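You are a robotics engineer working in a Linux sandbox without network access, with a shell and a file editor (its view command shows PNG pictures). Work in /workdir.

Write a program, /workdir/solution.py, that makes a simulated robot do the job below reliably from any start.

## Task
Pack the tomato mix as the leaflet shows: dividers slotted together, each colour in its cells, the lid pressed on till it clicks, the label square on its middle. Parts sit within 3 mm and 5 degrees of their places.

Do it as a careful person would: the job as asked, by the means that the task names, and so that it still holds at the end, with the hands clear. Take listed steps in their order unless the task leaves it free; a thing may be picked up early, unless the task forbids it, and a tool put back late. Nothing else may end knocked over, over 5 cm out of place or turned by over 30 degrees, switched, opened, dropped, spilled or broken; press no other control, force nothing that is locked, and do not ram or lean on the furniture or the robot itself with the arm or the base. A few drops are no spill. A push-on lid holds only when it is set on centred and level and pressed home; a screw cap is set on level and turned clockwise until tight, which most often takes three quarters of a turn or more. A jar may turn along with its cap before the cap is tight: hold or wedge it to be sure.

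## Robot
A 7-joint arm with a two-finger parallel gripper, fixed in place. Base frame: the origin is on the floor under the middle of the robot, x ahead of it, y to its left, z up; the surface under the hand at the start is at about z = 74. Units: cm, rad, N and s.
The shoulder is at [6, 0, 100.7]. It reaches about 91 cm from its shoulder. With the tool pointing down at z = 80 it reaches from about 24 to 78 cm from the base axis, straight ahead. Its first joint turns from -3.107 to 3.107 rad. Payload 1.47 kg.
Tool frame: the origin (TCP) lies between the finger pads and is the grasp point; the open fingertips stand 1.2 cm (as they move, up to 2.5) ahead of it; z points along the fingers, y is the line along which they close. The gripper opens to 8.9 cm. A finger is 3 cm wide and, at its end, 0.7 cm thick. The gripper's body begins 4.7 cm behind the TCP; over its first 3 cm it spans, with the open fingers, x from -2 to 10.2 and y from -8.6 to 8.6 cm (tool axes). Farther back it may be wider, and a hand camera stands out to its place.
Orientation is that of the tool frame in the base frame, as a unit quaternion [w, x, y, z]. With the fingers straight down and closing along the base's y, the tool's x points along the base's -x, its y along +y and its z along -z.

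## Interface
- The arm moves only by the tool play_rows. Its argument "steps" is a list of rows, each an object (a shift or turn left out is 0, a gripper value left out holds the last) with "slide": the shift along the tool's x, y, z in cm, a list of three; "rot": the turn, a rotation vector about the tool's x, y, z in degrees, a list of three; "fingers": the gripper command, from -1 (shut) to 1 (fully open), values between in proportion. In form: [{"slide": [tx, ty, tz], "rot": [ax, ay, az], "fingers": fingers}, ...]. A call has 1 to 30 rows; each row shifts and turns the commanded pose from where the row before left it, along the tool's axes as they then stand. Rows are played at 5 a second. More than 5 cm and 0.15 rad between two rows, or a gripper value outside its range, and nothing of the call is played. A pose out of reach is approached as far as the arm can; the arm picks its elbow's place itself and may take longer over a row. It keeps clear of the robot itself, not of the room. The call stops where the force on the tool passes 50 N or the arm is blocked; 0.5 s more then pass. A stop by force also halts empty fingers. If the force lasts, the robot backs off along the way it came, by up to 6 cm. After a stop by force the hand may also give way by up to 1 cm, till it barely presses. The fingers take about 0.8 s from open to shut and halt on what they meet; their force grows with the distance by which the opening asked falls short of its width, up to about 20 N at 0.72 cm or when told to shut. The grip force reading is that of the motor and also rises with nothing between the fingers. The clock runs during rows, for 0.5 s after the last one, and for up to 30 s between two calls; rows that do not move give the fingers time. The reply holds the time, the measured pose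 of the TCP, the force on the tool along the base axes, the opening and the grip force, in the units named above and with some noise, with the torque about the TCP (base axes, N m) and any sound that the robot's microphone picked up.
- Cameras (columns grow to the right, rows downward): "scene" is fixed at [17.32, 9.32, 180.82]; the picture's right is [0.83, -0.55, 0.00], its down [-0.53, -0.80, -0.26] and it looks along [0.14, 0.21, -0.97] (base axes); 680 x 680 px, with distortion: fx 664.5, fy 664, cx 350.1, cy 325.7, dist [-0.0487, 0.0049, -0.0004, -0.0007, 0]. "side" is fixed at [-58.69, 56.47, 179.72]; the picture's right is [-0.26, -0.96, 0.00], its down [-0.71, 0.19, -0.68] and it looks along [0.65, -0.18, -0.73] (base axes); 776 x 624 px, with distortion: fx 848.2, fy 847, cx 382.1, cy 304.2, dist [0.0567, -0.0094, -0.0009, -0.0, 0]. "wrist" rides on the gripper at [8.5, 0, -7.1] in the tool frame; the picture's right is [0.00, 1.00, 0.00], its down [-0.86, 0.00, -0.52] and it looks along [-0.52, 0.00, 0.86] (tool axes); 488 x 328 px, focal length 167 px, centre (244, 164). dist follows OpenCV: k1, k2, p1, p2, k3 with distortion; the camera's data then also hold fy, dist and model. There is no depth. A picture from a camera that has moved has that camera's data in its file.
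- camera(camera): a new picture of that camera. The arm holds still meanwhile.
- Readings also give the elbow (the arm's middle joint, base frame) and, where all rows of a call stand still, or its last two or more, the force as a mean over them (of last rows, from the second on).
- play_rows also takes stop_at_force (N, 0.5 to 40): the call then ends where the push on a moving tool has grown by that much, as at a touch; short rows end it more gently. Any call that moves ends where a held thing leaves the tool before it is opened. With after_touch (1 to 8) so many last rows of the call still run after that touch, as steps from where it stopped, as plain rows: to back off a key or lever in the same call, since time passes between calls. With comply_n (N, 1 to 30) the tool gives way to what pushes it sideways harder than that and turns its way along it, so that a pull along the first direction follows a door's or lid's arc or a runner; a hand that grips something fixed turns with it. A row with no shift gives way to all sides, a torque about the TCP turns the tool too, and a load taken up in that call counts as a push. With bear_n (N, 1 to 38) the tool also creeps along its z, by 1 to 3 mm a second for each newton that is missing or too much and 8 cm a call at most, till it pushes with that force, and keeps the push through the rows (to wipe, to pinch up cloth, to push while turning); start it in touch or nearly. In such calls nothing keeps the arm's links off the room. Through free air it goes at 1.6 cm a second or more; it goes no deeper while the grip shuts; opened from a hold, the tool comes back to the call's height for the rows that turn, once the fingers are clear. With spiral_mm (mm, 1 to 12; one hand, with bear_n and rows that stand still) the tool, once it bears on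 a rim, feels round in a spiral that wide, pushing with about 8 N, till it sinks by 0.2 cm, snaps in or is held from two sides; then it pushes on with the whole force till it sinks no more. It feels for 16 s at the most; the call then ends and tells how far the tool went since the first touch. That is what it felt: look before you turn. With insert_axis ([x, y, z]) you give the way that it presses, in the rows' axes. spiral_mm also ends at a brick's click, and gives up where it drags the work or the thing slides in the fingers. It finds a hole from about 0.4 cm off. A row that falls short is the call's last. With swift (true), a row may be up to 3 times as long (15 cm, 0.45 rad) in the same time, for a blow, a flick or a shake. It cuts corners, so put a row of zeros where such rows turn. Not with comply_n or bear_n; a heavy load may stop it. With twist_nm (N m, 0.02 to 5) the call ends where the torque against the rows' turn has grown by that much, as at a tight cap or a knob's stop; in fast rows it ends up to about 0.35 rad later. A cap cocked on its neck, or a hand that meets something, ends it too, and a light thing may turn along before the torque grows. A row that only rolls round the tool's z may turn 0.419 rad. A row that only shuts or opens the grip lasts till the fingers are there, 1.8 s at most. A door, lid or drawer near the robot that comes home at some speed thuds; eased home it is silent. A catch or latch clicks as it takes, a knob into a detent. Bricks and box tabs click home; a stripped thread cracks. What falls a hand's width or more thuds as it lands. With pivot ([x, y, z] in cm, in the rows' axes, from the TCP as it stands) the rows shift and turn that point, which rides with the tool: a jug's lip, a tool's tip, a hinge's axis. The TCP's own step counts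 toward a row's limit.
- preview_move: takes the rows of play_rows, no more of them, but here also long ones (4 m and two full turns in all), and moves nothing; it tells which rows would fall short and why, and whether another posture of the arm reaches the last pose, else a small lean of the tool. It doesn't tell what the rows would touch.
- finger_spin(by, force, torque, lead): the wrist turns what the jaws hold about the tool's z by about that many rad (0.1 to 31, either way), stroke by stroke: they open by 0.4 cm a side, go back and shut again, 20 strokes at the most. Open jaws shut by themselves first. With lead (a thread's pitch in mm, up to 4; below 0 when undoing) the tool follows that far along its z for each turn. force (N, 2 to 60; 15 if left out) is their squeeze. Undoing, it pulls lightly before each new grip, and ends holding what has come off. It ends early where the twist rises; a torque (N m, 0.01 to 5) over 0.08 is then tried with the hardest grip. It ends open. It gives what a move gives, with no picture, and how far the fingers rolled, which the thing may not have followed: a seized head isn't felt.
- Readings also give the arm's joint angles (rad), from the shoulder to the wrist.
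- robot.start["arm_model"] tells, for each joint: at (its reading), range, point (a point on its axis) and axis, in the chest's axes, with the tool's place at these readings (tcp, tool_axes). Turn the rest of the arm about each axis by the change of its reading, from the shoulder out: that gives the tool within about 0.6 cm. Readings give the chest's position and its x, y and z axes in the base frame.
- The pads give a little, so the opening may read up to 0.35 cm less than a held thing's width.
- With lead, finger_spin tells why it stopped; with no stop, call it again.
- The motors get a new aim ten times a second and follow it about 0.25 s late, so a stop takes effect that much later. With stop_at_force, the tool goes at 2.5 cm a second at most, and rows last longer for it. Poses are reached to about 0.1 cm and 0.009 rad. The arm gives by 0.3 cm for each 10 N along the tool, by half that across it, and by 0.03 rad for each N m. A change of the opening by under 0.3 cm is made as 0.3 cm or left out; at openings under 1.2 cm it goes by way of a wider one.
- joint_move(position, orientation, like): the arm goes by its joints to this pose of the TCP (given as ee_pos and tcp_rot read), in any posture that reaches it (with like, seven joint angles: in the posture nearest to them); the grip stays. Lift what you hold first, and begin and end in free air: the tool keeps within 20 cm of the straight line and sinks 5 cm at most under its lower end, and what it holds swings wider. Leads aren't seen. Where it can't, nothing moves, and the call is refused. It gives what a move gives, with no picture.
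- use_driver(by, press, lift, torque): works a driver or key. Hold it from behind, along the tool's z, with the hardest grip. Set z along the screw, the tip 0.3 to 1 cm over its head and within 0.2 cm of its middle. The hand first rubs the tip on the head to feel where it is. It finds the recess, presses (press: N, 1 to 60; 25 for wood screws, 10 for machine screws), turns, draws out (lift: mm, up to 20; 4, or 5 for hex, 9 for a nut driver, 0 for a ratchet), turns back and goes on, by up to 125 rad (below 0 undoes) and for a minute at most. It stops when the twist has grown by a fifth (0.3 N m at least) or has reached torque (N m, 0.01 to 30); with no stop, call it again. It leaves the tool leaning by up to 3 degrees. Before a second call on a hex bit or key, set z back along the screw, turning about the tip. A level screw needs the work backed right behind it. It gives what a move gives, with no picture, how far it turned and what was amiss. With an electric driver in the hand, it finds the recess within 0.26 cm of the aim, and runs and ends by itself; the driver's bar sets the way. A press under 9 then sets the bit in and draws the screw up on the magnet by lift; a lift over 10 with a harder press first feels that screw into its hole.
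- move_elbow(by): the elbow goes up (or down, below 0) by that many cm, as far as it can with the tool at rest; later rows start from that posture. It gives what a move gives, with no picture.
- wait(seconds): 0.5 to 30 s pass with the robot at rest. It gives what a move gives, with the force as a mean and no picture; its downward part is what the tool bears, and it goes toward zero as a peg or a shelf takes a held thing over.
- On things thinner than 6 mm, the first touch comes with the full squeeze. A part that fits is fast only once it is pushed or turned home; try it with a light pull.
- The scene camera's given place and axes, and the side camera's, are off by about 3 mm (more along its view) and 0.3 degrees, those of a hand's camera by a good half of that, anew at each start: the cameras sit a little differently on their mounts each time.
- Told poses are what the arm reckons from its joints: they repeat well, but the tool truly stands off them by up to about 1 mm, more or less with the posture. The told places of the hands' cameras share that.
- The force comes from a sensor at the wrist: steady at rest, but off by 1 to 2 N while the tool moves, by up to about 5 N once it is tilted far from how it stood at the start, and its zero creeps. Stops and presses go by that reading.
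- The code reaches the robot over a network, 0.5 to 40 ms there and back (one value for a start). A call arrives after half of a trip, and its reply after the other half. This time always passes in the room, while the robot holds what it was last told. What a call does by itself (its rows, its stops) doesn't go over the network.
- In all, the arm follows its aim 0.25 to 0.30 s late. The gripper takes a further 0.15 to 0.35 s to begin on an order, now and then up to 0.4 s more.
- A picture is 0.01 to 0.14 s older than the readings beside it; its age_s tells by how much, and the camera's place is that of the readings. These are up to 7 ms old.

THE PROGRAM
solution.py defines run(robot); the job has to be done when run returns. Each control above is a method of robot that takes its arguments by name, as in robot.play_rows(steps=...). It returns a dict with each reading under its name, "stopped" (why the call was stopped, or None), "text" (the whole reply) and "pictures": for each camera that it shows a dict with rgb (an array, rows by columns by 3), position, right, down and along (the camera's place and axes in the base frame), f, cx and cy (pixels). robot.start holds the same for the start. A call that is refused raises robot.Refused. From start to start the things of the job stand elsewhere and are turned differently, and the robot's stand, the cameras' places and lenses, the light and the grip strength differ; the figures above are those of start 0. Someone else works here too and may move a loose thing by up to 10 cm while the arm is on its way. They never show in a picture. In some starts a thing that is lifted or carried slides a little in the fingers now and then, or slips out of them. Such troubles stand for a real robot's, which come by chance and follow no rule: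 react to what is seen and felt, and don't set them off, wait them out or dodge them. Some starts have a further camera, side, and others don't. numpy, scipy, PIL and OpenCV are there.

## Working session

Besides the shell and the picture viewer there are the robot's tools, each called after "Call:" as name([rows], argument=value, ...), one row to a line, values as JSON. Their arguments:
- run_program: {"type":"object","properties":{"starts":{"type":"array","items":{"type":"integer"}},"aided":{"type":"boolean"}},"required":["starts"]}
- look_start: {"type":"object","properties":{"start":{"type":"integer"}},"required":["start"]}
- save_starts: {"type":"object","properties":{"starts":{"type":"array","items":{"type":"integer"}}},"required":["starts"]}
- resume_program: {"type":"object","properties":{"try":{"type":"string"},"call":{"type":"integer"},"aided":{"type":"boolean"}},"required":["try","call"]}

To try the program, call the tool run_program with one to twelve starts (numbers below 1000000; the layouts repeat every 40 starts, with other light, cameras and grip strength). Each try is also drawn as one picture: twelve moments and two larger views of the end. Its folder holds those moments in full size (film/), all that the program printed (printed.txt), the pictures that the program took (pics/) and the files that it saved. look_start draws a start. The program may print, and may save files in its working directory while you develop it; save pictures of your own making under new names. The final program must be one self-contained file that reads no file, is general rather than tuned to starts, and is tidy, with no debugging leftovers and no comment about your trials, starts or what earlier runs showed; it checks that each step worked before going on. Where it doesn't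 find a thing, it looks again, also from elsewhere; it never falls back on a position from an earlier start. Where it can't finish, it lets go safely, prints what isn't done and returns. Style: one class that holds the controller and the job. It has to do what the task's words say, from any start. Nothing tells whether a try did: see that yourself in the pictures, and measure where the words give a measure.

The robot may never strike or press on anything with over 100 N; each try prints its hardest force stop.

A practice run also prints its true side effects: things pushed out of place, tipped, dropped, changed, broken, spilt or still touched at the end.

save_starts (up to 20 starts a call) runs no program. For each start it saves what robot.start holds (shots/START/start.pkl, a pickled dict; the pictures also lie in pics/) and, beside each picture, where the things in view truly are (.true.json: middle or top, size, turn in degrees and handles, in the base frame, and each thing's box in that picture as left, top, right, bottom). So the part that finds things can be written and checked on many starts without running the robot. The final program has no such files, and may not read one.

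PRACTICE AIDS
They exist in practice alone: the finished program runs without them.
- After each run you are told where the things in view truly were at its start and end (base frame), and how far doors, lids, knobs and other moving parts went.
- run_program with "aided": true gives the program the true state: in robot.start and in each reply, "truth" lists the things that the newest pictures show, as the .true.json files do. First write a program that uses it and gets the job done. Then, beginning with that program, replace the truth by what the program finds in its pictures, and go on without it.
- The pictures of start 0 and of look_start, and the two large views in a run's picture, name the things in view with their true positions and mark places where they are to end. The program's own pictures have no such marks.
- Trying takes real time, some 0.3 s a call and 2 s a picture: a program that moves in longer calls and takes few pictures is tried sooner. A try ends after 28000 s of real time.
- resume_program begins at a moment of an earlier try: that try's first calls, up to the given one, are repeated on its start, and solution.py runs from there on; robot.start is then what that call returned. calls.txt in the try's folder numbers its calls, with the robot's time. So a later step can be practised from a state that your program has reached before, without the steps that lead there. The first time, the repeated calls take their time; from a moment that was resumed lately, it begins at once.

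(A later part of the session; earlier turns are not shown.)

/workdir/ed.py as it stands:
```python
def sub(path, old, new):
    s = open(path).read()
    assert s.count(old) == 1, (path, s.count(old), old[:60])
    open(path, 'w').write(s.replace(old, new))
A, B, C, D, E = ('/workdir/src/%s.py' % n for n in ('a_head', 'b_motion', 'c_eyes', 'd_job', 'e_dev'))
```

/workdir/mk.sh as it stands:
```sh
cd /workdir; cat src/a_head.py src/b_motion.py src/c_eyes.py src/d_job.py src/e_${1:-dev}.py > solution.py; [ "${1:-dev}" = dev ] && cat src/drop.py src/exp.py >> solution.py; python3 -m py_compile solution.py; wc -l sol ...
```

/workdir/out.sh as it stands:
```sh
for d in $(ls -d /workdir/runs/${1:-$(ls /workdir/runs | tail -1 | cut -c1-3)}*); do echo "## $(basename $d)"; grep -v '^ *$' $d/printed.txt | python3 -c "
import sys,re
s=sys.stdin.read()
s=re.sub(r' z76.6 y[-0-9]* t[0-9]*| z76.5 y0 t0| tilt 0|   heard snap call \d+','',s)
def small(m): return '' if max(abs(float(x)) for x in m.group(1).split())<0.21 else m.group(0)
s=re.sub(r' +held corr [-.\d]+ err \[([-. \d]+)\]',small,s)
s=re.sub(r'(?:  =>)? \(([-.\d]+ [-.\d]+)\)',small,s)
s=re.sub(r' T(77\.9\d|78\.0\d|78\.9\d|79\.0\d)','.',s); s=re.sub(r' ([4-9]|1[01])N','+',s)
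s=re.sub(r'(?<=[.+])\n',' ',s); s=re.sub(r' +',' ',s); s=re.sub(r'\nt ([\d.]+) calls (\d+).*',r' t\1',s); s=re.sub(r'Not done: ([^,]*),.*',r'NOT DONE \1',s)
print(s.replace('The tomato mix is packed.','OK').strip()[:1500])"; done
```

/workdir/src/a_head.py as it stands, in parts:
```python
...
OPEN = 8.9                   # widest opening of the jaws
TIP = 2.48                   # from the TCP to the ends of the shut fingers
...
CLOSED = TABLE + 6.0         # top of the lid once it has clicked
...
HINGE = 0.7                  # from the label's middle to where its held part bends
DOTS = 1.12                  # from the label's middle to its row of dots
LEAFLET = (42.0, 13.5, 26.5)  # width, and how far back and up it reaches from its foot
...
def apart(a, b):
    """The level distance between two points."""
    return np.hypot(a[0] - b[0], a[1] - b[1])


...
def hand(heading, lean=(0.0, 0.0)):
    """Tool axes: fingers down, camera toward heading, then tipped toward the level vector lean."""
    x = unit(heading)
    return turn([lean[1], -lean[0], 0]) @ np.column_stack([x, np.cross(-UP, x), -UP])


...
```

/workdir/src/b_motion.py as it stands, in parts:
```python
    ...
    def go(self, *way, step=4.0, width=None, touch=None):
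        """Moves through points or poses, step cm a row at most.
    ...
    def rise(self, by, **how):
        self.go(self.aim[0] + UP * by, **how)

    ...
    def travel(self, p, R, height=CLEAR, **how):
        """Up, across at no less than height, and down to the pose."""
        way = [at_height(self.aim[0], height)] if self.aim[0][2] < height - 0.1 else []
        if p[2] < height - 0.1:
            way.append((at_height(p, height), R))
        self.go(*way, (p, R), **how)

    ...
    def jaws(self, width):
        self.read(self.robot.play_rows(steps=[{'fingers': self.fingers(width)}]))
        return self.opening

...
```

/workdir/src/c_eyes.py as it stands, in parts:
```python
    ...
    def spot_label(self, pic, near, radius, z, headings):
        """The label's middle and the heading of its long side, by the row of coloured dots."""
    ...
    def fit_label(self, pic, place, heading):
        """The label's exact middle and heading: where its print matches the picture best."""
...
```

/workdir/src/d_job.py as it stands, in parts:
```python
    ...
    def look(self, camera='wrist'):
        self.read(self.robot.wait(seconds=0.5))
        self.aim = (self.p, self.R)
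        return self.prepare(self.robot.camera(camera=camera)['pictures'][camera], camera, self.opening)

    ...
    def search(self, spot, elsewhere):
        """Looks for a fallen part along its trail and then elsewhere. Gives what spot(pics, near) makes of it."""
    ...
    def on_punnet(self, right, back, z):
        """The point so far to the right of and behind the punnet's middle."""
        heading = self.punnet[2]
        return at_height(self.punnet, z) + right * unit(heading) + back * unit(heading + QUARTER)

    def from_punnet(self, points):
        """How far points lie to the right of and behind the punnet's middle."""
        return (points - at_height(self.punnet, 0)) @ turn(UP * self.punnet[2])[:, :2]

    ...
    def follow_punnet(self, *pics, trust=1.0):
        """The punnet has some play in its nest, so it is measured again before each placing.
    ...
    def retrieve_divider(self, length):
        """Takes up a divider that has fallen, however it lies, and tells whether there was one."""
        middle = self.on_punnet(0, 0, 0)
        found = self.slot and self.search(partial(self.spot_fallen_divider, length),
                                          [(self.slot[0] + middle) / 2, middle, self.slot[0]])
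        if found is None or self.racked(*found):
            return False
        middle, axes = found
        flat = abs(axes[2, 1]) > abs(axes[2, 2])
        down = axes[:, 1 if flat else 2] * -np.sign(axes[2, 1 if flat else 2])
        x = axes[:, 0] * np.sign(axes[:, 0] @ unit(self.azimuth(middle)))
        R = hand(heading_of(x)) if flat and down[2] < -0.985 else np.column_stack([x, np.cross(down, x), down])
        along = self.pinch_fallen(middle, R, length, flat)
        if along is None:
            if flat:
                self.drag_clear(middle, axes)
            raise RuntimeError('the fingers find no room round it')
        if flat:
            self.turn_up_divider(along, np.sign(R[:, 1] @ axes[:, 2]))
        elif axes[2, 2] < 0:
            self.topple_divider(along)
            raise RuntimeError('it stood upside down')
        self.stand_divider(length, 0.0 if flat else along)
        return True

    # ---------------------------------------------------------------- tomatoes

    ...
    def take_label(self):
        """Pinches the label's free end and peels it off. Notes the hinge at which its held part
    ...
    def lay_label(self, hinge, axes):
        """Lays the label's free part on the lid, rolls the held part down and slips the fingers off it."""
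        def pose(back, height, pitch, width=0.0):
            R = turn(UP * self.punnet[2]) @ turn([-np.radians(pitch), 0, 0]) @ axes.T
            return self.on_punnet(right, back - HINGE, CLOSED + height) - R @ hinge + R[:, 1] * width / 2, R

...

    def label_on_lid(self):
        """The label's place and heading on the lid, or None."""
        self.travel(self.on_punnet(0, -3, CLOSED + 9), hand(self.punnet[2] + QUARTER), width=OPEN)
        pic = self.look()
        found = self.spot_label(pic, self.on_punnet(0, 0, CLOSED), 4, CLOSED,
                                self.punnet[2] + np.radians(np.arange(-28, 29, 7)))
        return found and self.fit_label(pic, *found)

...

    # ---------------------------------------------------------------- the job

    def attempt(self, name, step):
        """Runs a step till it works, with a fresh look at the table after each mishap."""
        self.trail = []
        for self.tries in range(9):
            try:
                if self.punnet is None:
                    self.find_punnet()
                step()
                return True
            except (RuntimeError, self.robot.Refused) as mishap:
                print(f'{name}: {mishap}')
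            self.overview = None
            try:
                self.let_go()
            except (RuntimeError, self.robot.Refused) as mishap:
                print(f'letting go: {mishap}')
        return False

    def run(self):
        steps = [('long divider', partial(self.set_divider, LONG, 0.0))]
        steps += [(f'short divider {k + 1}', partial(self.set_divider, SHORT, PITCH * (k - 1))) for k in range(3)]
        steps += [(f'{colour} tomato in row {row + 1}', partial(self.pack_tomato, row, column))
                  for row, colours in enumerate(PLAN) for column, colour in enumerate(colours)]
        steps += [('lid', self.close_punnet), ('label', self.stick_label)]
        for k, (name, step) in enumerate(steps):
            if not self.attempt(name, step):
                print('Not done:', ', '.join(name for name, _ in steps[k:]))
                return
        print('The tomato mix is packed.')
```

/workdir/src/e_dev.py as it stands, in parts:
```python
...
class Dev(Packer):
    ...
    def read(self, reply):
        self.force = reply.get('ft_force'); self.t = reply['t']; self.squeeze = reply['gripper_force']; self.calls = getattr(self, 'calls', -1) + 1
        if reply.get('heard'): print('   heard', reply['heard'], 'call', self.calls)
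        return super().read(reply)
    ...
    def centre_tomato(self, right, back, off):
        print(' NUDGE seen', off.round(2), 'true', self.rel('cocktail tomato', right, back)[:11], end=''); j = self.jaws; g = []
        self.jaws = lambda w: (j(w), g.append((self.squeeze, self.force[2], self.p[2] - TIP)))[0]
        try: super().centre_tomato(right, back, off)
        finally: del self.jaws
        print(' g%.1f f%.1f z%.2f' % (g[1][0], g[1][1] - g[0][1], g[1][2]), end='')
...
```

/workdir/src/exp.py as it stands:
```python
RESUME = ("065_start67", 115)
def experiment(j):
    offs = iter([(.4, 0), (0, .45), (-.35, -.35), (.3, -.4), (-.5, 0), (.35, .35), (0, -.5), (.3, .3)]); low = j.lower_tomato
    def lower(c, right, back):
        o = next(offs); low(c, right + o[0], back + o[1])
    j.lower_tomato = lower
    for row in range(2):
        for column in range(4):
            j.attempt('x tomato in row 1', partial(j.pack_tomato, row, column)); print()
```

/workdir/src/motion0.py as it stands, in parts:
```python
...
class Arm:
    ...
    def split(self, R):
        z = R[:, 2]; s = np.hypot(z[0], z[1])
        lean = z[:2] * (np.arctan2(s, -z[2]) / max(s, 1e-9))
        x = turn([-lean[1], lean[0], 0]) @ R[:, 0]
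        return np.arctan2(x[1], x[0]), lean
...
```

View /workdir/runs/069_start105/film.png

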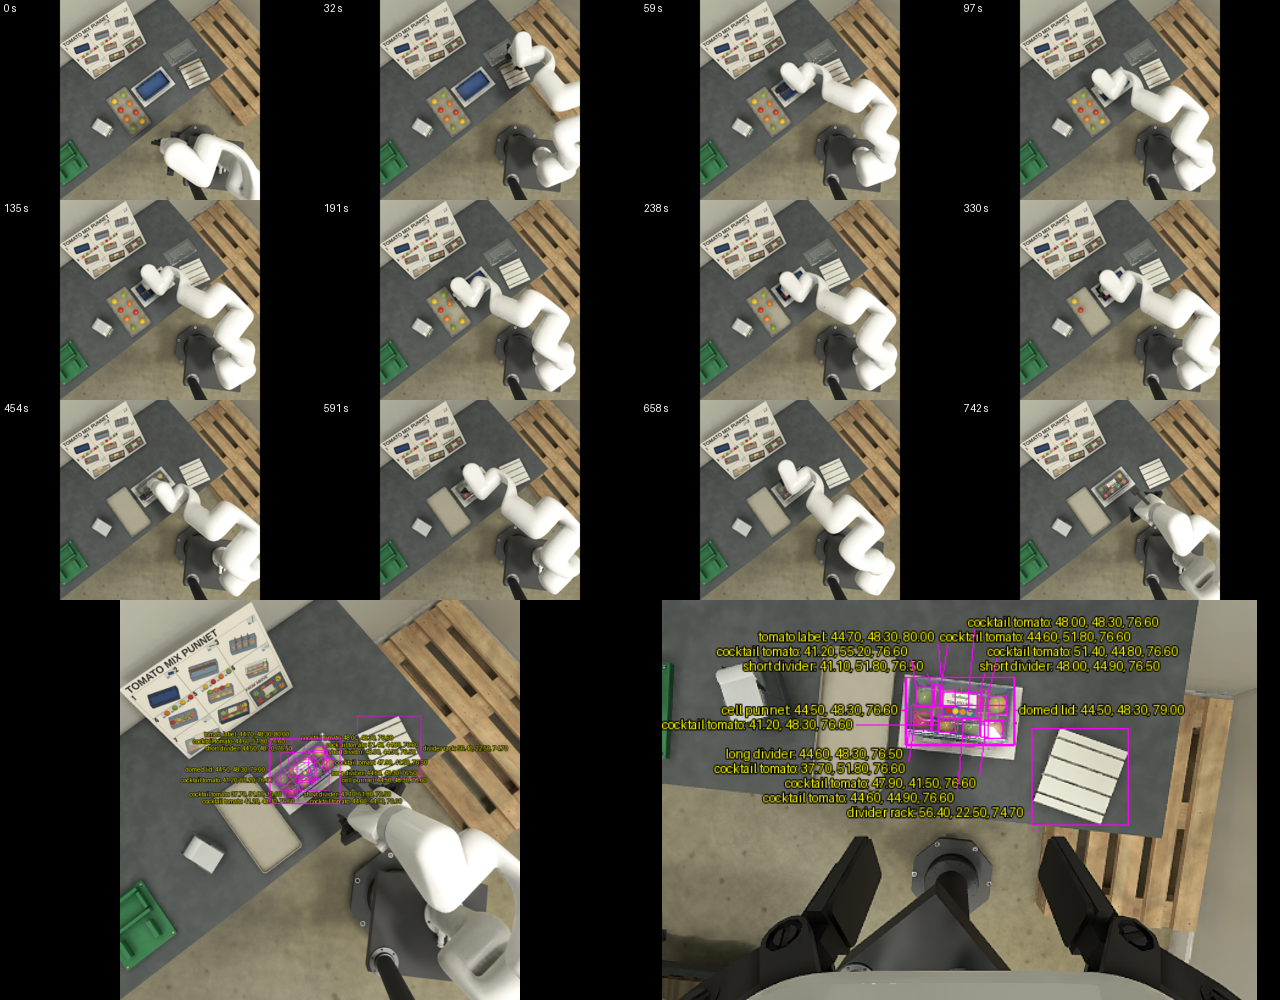

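```bash
cd /workdir; cp solution.py run_069.py; echo 'RESUME = ("", 0)' > src/exp.py; sed -i 's/self.jaws = lambda w: (j(w), g.append((self.squeeze, self.force\[2\], self.p\[2\] - TIP)))\[0\]/&/' src/e_dev.py; sh mk.sh; grep -n "" runs/069_start103/calls.txt | sed -n '300,378p' | awk '{printf "%s:%s:%s ", $1,$2,substr($4,1,5)}' | sed 's/[0-9]*:\([0-9]*:[0-9.]*:\)/\1/g' | cut -c1-1500
```

```text
1796 solution.py
300:413.1:play_ 301:414.1:wait 302:414.1:camer 303:417.8:play_ 304:418.6:play_ 305:420.8:play_ 306:422.7:play_ 307:424.1:play_ 308:425.1:wait 309:425.1:camer 310:426.9:play_ 311:428.5:play_ 312:429.5:wait 313:429.5:camer 314:431.3:play_ 315:433.7:play_ 316:434.8:play_ 317:438.3:play_ 318:439.5:play_ 319:440.4:play_ 320:441.8:play_ 321:442.8:wait 322:442.8:camer 323:448.4:play_ 324:449.4:wait 325:449.4:camer 326:454.1:play_ 327:455.2:wait 328:455.2:camer 329:457.6:play_ 330:461.0:joint 331:462.0:wait 332:462.0:camer 333:463.5:play_ 334:465.1:play_ 335:466.5:play_ 336:467.2:play_ 337:468.0:play_ 338:469.0:play_ 339:470.4:play_ 340:472.1:play_ 341:473.2:wait 342:473.2:camer 343:477.1:joint 344:478.5:play_ 345:480.1:play_ 346:481.1:wait 347:481.1:camer 348:481.9:play_ 349:484.3:play_ 350:485.4:play_ 351:486.8:play_ 352:488.1:play_ 353:489.4:play_ 354:491.6:play_ 355:493.2:play_ 356:494.0:play_ 357:495.8:play_ 358:496.7:play_ 359:499.3:joint 360:501.3:play_ 361:502.4:wait 362:502.4:camer 363:504.5:play_ 364:507.6:play_ 365:509.5:play_ 366:510.8:play_ 367:511.5:play_ 368:512.3:play_ 369:514.0:play_ 370:515.1:play_ 371:515.9:play_ 372:516.6:play_ 373:518.5:play_ 374:519.8:play_ 375:520.5:play_ 376:523.9:play_ 377:524.9:wait 378:524.9:camer 
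```

Call:
run_program(starts=[103,105], aided=true)

```text
start 103: the program ran to its end; ended at 623 s after 434 calls; force stops 0; side effects: none; picture: runs/070_start103/film.png
truly, at the start (base frame, cm): long divider middle [69.1, 14.6, 76.1], turned -60.0 degrees; short divider middle [58.7, 8.6, 76.1], turned -60.0 degrees; short divider middle [62.2, 10.6, 76.1], turned -60.0 degrees; short divider middle [65.7, 12.6, 76.1], turned -60.0 degrees; cocktail tomato middle [30.7, 47.3, 76.0], turned -134.0 degrees; cocktail tomato middle [35.2, 61.8, 76.0], turned -87.0 degrees; cocktail tomato middle [21.1, 47.1, 76.0], turned -40.0 degrees; cocktail tomato middle [35.4, 52.2, 76.0], turned 7.0 degrees; cocktail tomato middle [40.1, 57.0, 76.0], turned 54.0 degrees; cocktail tomato middle [25.8, 52.0, 76.0], turned 101.0 degrees; cocktail tomato middle [30.5, 56.9, 76.0], turned 148.0 degrees; cocktail tomato middle [26.0, 42.4, 76.0], turned -165.0 degrees; tomato label middle [15.7, 57.8, 81.0], turned -30.0 degrees; domed lid middle [68.7, 32.9, 75.0], turned 134.0 degrees; narrow label dispenser middle [18.5, 62.8, 77.6], turned -30.0 degrees; pulp tray middle [30.6, 52.1, 74.7], turned -44.0 degrees
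truly, at the end (base frame, cm): long divider middle [44.6, 34.0, 76.5], turned -45.0 degrees; short divider middle [41.2, 37.4, 76.5], turned 45.0 degrees; short divider middle [44.6, 34.0, 76.5], turned 45.0 degrees; short divider middle [48.0, 30.6, 76.5], turned 45.0 degrees; cocktail tomato middle [37.8, 37.4, 76.6], turned -150.0 degrees; cocktail tomato middle [51.5, 30.7, 76.6], turned -103.0 degrees; cocktail tomato middle [41.1, 40.8, 76.6], turned -61.0 degrees; cocktail tomato middle [48.0, 27.1, 76.6], turned -8.0 degrees; cocktail tomato middle [44.7, 30.6, 76.6], turned 45.0 degrees; cocktail tomato middle [44.7, 37.4, 76.6], turned 83.0 degrees; cocktail tomato middle [48.1, 34.0, 76.6], turned 123.0 degrees; cocktail tomato middle [41.2, 34.0, 76.6], turned 177.0 degrees; tomato label middle [44.6, 34.0, 80.0], turned -45.0 degrees; domed lid middle [44.6, 34.0, 79.0], turned 135.0 degrees; cell punnet middle [44.6, 34.0, 76.6], turned -45.0 degrees; pulp tray middle [30.6, 52.1, 74.7], turned -44.0 degrees
72 lean 10 w 6.8 True 4N o4.56   held corr 0.00 err [ 0.18 -0.09  0.03] tilt 0   held corr 0.00 err [ 0.2  -0.01 -0.06] tilt 0 T77.97   heard snap call 379

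   label skew 0 pitch 20 [ 1.6  0.  -0.   2.5 -2.3  0.8  1.1] [0.15 0.04 0.1 ] bent [0.02 0.16] true [-0.13  0.58] punnet [0.06 0.11] true [-0.13  0.01] seen [0.03 0.08]  => label (0.00 0.00 z80.0 y0 t0) lid (0.00 0.00 z79.0 y0 t0)
The tomato mix is packed.
t 623.3 calls 434 [0, 43, 67, 91, 115, 133, 151, 169, 187, 205, 223, 241, 259, 381]

start 105: the program ran to its end; ended at 505 s after 356 calls; force stops 0; side effects: none; picture: runs/070_start105/film.png
truly, at the start (base frame, cm): long divider middle [61.6, 25.8, 76.1], turned -58.0 degrees; short divider middle [51.4, 19.4, 76.1], turned -58.0 degrees; short divider middle [54.8, 21.5, 76.1], turned -58.0 degrees; short divider middle [58.2, 23.6, 76.1], turned -58.0 degrees; cocktail tomato middle [26.6, 56.5, 76.0], turned -136.0 degrees; cocktail tomato middle [31.6, 70.9, 76.0], turned -89.0 degrees; cocktail tomato middle [17.0, 56.6, 76.0], turned -42.0 degrees; cocktail tomato middle [31.5, 61.2, 76.0], turned 5.0 degrees; cocktail tomato middle [36.3, 66.0, 76.0], turned 52.0 degrees; cocktail tomato middle [21.9, 61.4, 76.0], turned 99.0 degrees; cocktail tomato middle [26.7, 66.1, 76.0], turned 146.0 degrees; cocktail tomato middle [21.7, 51.8, 76.0], turned -167.0 degrees; tomato label middle [13.1, 69.9, 81.0], turned -23.0 degrees; domed lid middle [70.2, 33.3, 75.0], turned 131.0 degrees; pulp tray middle [26.7, 61.3, 74.7], turned -46.0 degrees
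truly, at the end (base frame, cm): long divider middle [44.5, 48.3, 76.5], turned 135.0 degrees; short divider middle [47.9, 44.9, 76.5], turned 45.0 degrees; short divider middle [41.0, 51.7, 76.5], turned 45.0 degrees; short divider middle [44.5, 48.3, 76.5], turned 45.0 degrees; cocktail tomato middle [37.6, 51.7, 76.6], turned -163.0 degrees; cocktail tomato middle [51.3, 44.7, 76.6], turned -113.0 degrees; cocktail tomato middle [41.0, 55.1, 76.6], turned -73.0 degrees; cocktail tomato middle [47.9, 41.6, 76.6], turned -22.0 degrees; cocktail tomato middle [44.6, 44.9, 76.6], turned 32.0 degrees; cocktail tomato middle [44.7, 51.6, 76.6], turned 70.0 degrees; cocktail tomato middle [47.9, 48.3, 76.6], turned 114.0 degrees; cocktail tomato middle [41.1, 48.3, 76.6], turned 164.0 degrees; tomato label middle [44.6, 48.3, 80.0], turned -45.0 degrees; domed lid middle [44.5, 48.3, 79.0], turned -45.0 degrees; cell punnet middle [44.5, 48.3, 76.6], turned -45.0 degrees; pulp tray middle [26.7, 61.3, 74.7], turned -46.0 degrees
r 73 lean 10 w 6.8 True 4N o4.68   held corr 0.00 err [-0.12  0.07  0.08] tilt 0   held corr 0.00 err [-0.14 -0.04  0.12] tilt 0 T78.05   heard snap call 299

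   label skew 0 pitch 20 [ 1.4  0.7  0.4  2.1  0.7 -1.1 -2. ] [0.07 0.04 0.1 ] bent [0.03 0.53] true [0.03 0.58] punnet [0.02 0.05] true [0.03 0.01] seen [-0.    0.23]  => label (0.07 0.07 z80.0 y0 t0) lid (0.00 0.00 z79.0 y0 t0)
The tomato mix is packed.
t 504.7 calls 355 [0, 43, 67, 91, 115, 133, 151, 169, 198, 227, 245, 263, 281, 301]
```

```bash
cd /workdir; sh out.sh 070 | cut -c1-1400; ls runs/069_start105/pics | grep png | tr '\n' ' ' | tail -c 700; echo; cat runs/069_start105/pics/456_wrist.json; ls runs/069_start103/pics | grep png | tr '\n' ' ' | tail -c 300
```

```text
## 070_start103
.. .. .. .. ++++++++ lid r 71 lean 0 w 6.8 True pinch touch 0.67lid: the fingers met something on the way down
 MISHAP at call 266 log 43 [68.8 33. 78.1] [ 0.4 1.1 0.1 0.8 -0.1 1.2 1.3]
 lid r 75 lean 20 w 7.6 False+ o4.88lid: it slipped out of the fingers
 MISHAP at call 282 log 45 [73.7 30.1 80.7] [ 0.7 1.1 -0.4 0.9 0.1 1. 1.1]
 lid r 74 lean 10 w 7.6 False+ o4.83lid: it slipped out of the fingers
 MISHAP at call 311 log 51 [72.9 29.4 80.5] [ 0.6 1.1 -0.3 0.9 0.1 1.1 0.8]
 lid r 73 lean 10 w 6.8 True+ o4.56lid: it slipped out of the fingers
 MISHAP at call 340 log 57 [72. 28.9 80.5] [ 0.6 1. -0.3 1. 0.1 1. 0.8]
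 lid r 72 lean 10 w 6.8 True+ o4.56. label skew 0 pitch 20 [ 1.6 0. -0. 2.5 -2.3 0.8 1.1] [0.15 0.04 0.1 ] bent [0.02 0.16] true [-0.13 0.58] punnet [0.06 0.11] true [-0.13 0.01] seen [0.03 0.08] => label (0.00 0.00 z80.0 y0 t0) lid (0.00 0.00 z79.0 y0 t0)
OK t 623.3 calls 434 [0, 43, 67, 91, 115, 133, 151, 169, 187, 205, 223, 241, 259, 381]
## 070_start105
.. .. .. .. ++++ NUDGE seen [-0.23 -0.03] true (-0.12 0.03 g0.0 f2.1 z77.86+ NUDGE seen [ 0.18 -0.14] true (-0.03 -0.0 g2.2 f3.1 z77.83+ (0.27 0.13)++ (0.22 -0.04)
 lid r 73 lean 10 w 6.8 True+ o4.68. label skew 0 pitch 20 [ 1.4 0.7 0.4 2.1 0.7 -1.1 -2. ] [0.07 0.04 0.1 ] bent [0.03 0.53] true [0.03 0.58] punnet [0.02 0.05] true [0.03 0.01] seen [-0. 0.23] => label (0.07 0.07 z80.0 y0 t0) lid (0.00 0.00 z79.0 y0 t0)
OK t 504.7 calls 355 [0, 43, 67, 91, 115, 133, 151, 169, 198, 227, 245, 263, 281, 301]
160_wrist.png 172_wrist.png 184_wrist.png 188_wrist.png 196_wrist.png 204_wrist.png 207_wrist.png 216_wrist.png 224_wrist.png 227_wrist.png 235_wrist.png 243_wrist.png 246_wrist.png 255_wrist.png 262_wrist.png 265_wrist.png 274_wrist.png 282_wrist.png 285_wrist.png 293_wrist.png 301_wrist.png 304_wrist.png 313_wrist.png 320_wrist.png 323_wrist.png 331_wrist.png 335_wrist.png 345_wrist.png 348_wrist.png 351_wrist.png 356_wrist.png 366_wrist.png 374_wrist.png 400_wrist.png 407_wrist.png 424_wrist.png 431_wrist.png 448_wrist.png 456_wrist.png 472_wrist.png 480_wrist.png 496_wrist.png 503_wrist.png 520_wrist.png 527_wrist.png 544_wrist.png 551_wrist.png 568_wrist.png 575_wrist.png 592_wrist.png 
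{"position": [48.3, 51.86, 96.13], "right": [0.7047, -0.7095, -0.0036], "down": [-0.6081, -0.6066, 0.5121], "along": [-0.3656, -0.3587, -0.8589], "f": 167.3, "cx": 244.0, "cy": 164.0, "age_s": 0.122}t.png 289_wrist.png 292_wrist.png 300_wrist.png 308_wrist.png 311_wrist.png 324_wrist.png 327_wrist.png 331_wrist.png 334_wrist.png 338_scene.png 342_wrist.png 349_wrist.png 354_wrist.png 363_wrist.png 367_wrist.png 370_wrist.png 374_wrist.png 385_wrist.png 390_wrist.png 406_wrist.png 422_wrist.png 
```

```bash
cd /workdir; cat > lstat.py <<'E'
import sys,glob,re,numpy as np
np.set_printoptions(precision=3,suppress=True,linewidth=150)
A=[];N=[]
num=r'([-\d.e]+)'
for pre in sys.argv[1:]:
  for d in sorted(glob.glob(f'runs/{pre}*')):
    s=open(d+'/printed.txt').read(); s=re.sub(r'\[ +','[',s); s=re.sub(r' +\]',']',s); s=re.sub(' +',' ',s)
    m=re.search(rf'label skew (\S+) pitch (\d+) \[.*?\] \[{num} {num} \S+\] bent \[{num} {num}\] true \[{num} {num}\] punnet \[{num} {num}\] true \[{num} {num}\] seen \[{num} {num}\] => label \({num} {num} z\S+ y(-?\d+)',s)
    if m: A.append(np.array(m.groups(),float)); N.append(d[5:])
A=np.array(A); print(len(A))
names='skew pitch dispR dispB bentR bentB tbentR tbentB punR punB tpunR tpunB seenR seenB finR finB yaw'.split(); c=dict(zip(names,A.T))
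for n in names: print('%-7s mean %.3f sd %.3f  corr with finB %.2f finR %.2f'%(n,c[n].mean(),c[n].std(),np.corrcoef(c[n],c['finB'])[0,1],np.corrcoef(c[n],c['finR'])[0,1]))
ok=np.abs(c['bentB']-.1)<.25
for P in (['bentB','punB'],['dispB','tpunB'],['bentB','punB','pitch']):
    X=np.c_[np.ones(ok.sum()),np.array([c[p][ok] for p in P]).T]; w=np.linalg.lstsq(X,c['finB'][ok],rcond=None)[0]; print(P,w,'resid',(c['finB'][ok]-X@w).std(),'of',c['finB'][ok].std())
print(np.sort(np.hypot(c['finR'],c['finB']))[-8:])
E
python3 lstat.py 04 05 06 07 2>&1 | tail -24; python3 lstat.py 064 065 070 2>&1 | tail -7
```

```text
50
skew    mean 0.200 sd 1.400  corr with finB -0.11 finR 0.16
pitch   mean 20.500 sd 3.202  corr with finB 0.02 finR -0.05
dispR   mean 0.001 sd 0.074  corr with finB 0.07 finR 0.10
dispB   mean 0.000 sd 0.069  corr with finB 0.13 finR 0.03
bentR   mean 0.058 sd 0.089  corr with finB -0.20 finR -0.29
bentB   mean 0.101 sd 0.102  corr with finB -0.04 finR -0.03
tbentR  mean 0.025 sd 0.111  corr with finB -0.20 finR -0.21
tbentB  mean 0.513 sd 0.065  corr with finB -0.07 finR 0.00
punR    mean 0.031 sd 0.036  corr with finB -0.01 finR -0.04
punB    mean 0.034 sd 0.039  corr with finB -0.29 finR 0.23
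tpunR   mean 0.007 sd 0.072  corr with finB 0.02 finR -0.03
tpunB   mean 0.024 sd 0.063  corr with finB -0.40 finR 0.15
seenR   mean -0.006 sd 0.060  corr with finB -0.35 finR 0.64
seenB   mean 0.198 sd 0.172  corr with finB 0.78 finR -0.23
finR    mean -0.018 sd 0.081  corr with finB -0.36 finR 1.00
finB    mean 0.072 sd 0.186  corr with finB 1.00 finR -0.36
yaw     mean 0.020 sd 0.583  corr with finB -0.31 finR 0.30
['bentB', 'punB'] [ 0.089  0.525 -1.741] resid 0.17867534852611527 of 0.18910688758095395
['dispB', 'tpunB'] [ 0.109 -0.501 -1.546] resid 0.17105425359073897 of 0.18910688758095395
['bentB', 'punB', 'pitch'] [ 0.122  0.519 -1.76  -0.002] resid 0.17860892803580217 of 0.18910688758095395
[0.198 0.2   0.2   0.221 0.221 0.224 0.316 1.217]
finR    mean 0.005 sd 0.067  corr with finB -0.03 finR 1.00
finB    mean 0.037 sd 0.088  corr with finB 1.00 finR -0.03
yaw     mean 0.038 sd 0.437  corr with finB -0.22 finR 0.36
['bentB', 'punB'] [ 0.019  0.557 -0.735] resid 0.08200060030408453 of 0.08940156598181041
['dispB', 'tpunB'] [ 0.065 -0.161 -0.836] resid 0.07671728446221157 of 0.08940156598181041
['bentB', 'punB', 'pitch'] [ 0.046  0.551 -0.769 -0.001] resid 0.08194722559181035 of 0.08940156598181041
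[0.1   0.14  0.14  0.14  0.198 0.198 0.2   0.221]
```

```bash
cd /workdir; cat >> lstat.py <<'E'
print([(n,a[14],a[15]) for n,a in zip(N,A) if np.hypot(a[14],a[15])>.21]); print(sorted(set(n[:3] for n in N)))
k=np.hypot(c['finR'],c['finB'])<1; print('without outlier',c['finB'][k].mean(),c['finB'][k].std(),c['finR'][k].mean(),c['finR'][k].std())
E
python3 lstat.py 04 05 06 07 2>&1 | tail -3; for r in $(python3 lstat.py 04 05 06 07 | tail -3 | head -1 | grep -oE "0[0-9]{2}_start[0-9]+"); do echo $r; grep -h 'label skew' runs/$r/printed.txt | cut -c1-260; diff <(sed -n '/def take_label/,/def label_on_lid/p' runs/$r/solution.py) <(sed -n '/def take_label/,/def label_on_lid/p' solution.py) | wc -l; done
```

```text
[('042_start21', np.float64(-0.1), np.float64(0.3)), ('042_start24', np.float64(-0.21), np.float64(0.07)), ('042_start28', np.float64(-0.2), np.float64(1.2)), ('047_start29', np.float64(-0.1), np.float64(0.2)), ('065_start60', np.float64(-0.07), np.float64(-0.21))]
['042', '047', '057', '064', '065', '070']
without outlier 0.04938775510204081 0.09307464994458681 -0.014693877551020407 0.07743600493617167
042_start21
   label skew 0 pitch 20 [ 1.5  0.6 -0.   1.7 -1.   1.6  0.8] [0.05 0.11 0.1 ] bent [0.17 0.01] true [0.04 0.38] punnet [ 0.06 -0.01] true [-0.05 -0.12] seen [-0.14  0.22]  => label (-0.10 0.30 z80.0 y0 t0) lid (0.00 0.00 z79.0 y0 t0)
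28
042_start24
   label skew 0 pitch 30 [ 2.1 -0.2 -0.4  2.7 -2.1  0.6  0.9] [-0.1   0.05  0.1 ] bent [0.18 0.07] true [0.14 0.51] punnet [0.03 0.01] true [0.07 0.01] seen [-0.04 -0.03]  => label (-0.21 0.07 z80.0 y0 t0) lid (0.00 0.00 z79.0 y0 t0)
28
042_start28
   label skew 0 pitch 20 [ 1.5  0.8  0.8  1.6 -1.6  1.8  0.8] [ 0.   -0.01  0.1 ] bent [-0.09  0.06] true [-0.12  0.54] punnet [-0.   -0.01] true [ 0.02 -0.03] seen [-0.15  1.24]  => label (-0.20 1.20 z80.0 y-1 t0) lid (0.00 0.00 z79.0 y0 t0)
28
047_start29
   label skew 0 pitch 20 [ 1.3  0.7 -0.   2.   1.6 -1.2 -2. ] [-0.17 -0.02  0.1 ] bent [0.05 0.14] true [0.15 0.49] punnet [0.04 0.03] true [ 0.15 -0.01] seen [-0.05  0.18]  => label (-0.10 0.20 z80.0 y0 t0) lid (0.00 0.00 z79.0 y0 t0)
14
065_start60
   label skew 0 pitch 20 [ 1.4  0.8  0.8  1.7 -1.9  1.5  0.7] [ 0.01 -0.07  0.1 ] bent [0.07 0.11] true [0.03 0.6 ] punnet [0.02 0.03] true [-0.04  0.11] seen [-0.04  0.17]  => label (-0.07 -0.21 z80.0 y0 t0) lid (0.00 0.00 z79.0 y0 t0)
0
```

```bash
cd /workdir; python3 - <<'E'
from ed import *
sub(A,"DOTS = 1.12 ","CREEP = 0.04                 # the label comes to lie so far behind its aim\nDOTS = 1.12 ")
sub(D,"self.on_punnet(right, back - HINGE, CLOSED + height)","self.on_punnet(right, back - HINGE - CREEP, CLOSED + height)")
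s=open(D).read()
a=s.index("    def label_on_lid(self):"); b=s.index("    # ---------------------------------------------------------------- the job")
s=s[:a]+'''    def view_lid(self):
        """Measures the shut punnet from both ends. Gives the (x, y, heading) of the label on it, or None."""
        pics = []
        for twist in (0, np.pi):
            self.travel(self.on_punnet(0, 0, CLOSED + 10), hand(self.punnet[2] + twist), width=OPEN)
            pics.append(self.look())
        self.follow_punnet(*pics)
        middle, headings, views = self.on_punnet(0, 0, CLOSED), self.punnet[2] + np.radians(np.arange(-28, 29, 7)), []
        for pic in pics:
            found = self.spot_label(pic, middle, 4, CLOSED, headings)
            found = found and self.fit_label(pic, *found)
            if found:
                views.append([*found[0][:2], found[1]])
        return np.mean(views, 0) if views else None

    def stick_label(self):
        """Lays the label on, presses it down and tells whether it sits square on the lid's middle."""
        if self.label is None and (self.view_lid() is None or not self.tries):
            self.take_label()
        if self.label is not None:
            self.lay_label(*self.label)
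        self.jaws(0.0)
        for back in (1.4, 0.0, -1.4):
            self.go((self.on_punnet(0, back, CLOSED + TIP + 0.8), hand(self.punnet[2])), step=2.0)
            self.lower(CLOSED + TIP - 0.8, force=5.0)
            self.rise(0.8)
        label = self.view_lid()
        if label is None:
            raise RuntimeError('it is not seen on the lid')
        return bool(apart(label, self.punnet) < 0.35 and abs(label[2] - self.punnet[2]) < np.radians(5))

'''+s[b:]
open(D,'w').write(s)
sub(D,'''        """Runs a step till it works, with a fresh look at the table after each mishap."""
''','''        """Runs a step till it works, with a fresh look at the table after each mishap.
        A step returns False for a fault that no further try can mend."""
''')
sub(D,'''                step()
                return True
''','''                return step() is not False
''')
sub(D,"('label', self.stick_label)","('label square on the lid', self.stick_label)")
sub(E,'''    def label_on_lid(self):
        f = super().label_on_lid(); print(' seen', f and self.from_punnet(f[0]).round(2), end=''); self.pl(); return f
''','''    def view_lid(self):
        f = super().view_lid()
        if f is not None: print(' seen', self.from_punnet(f).round(2), end=''); self.pl()
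        return f
''')
E
sh mk.sh
```

```text
1800 solution.py
```

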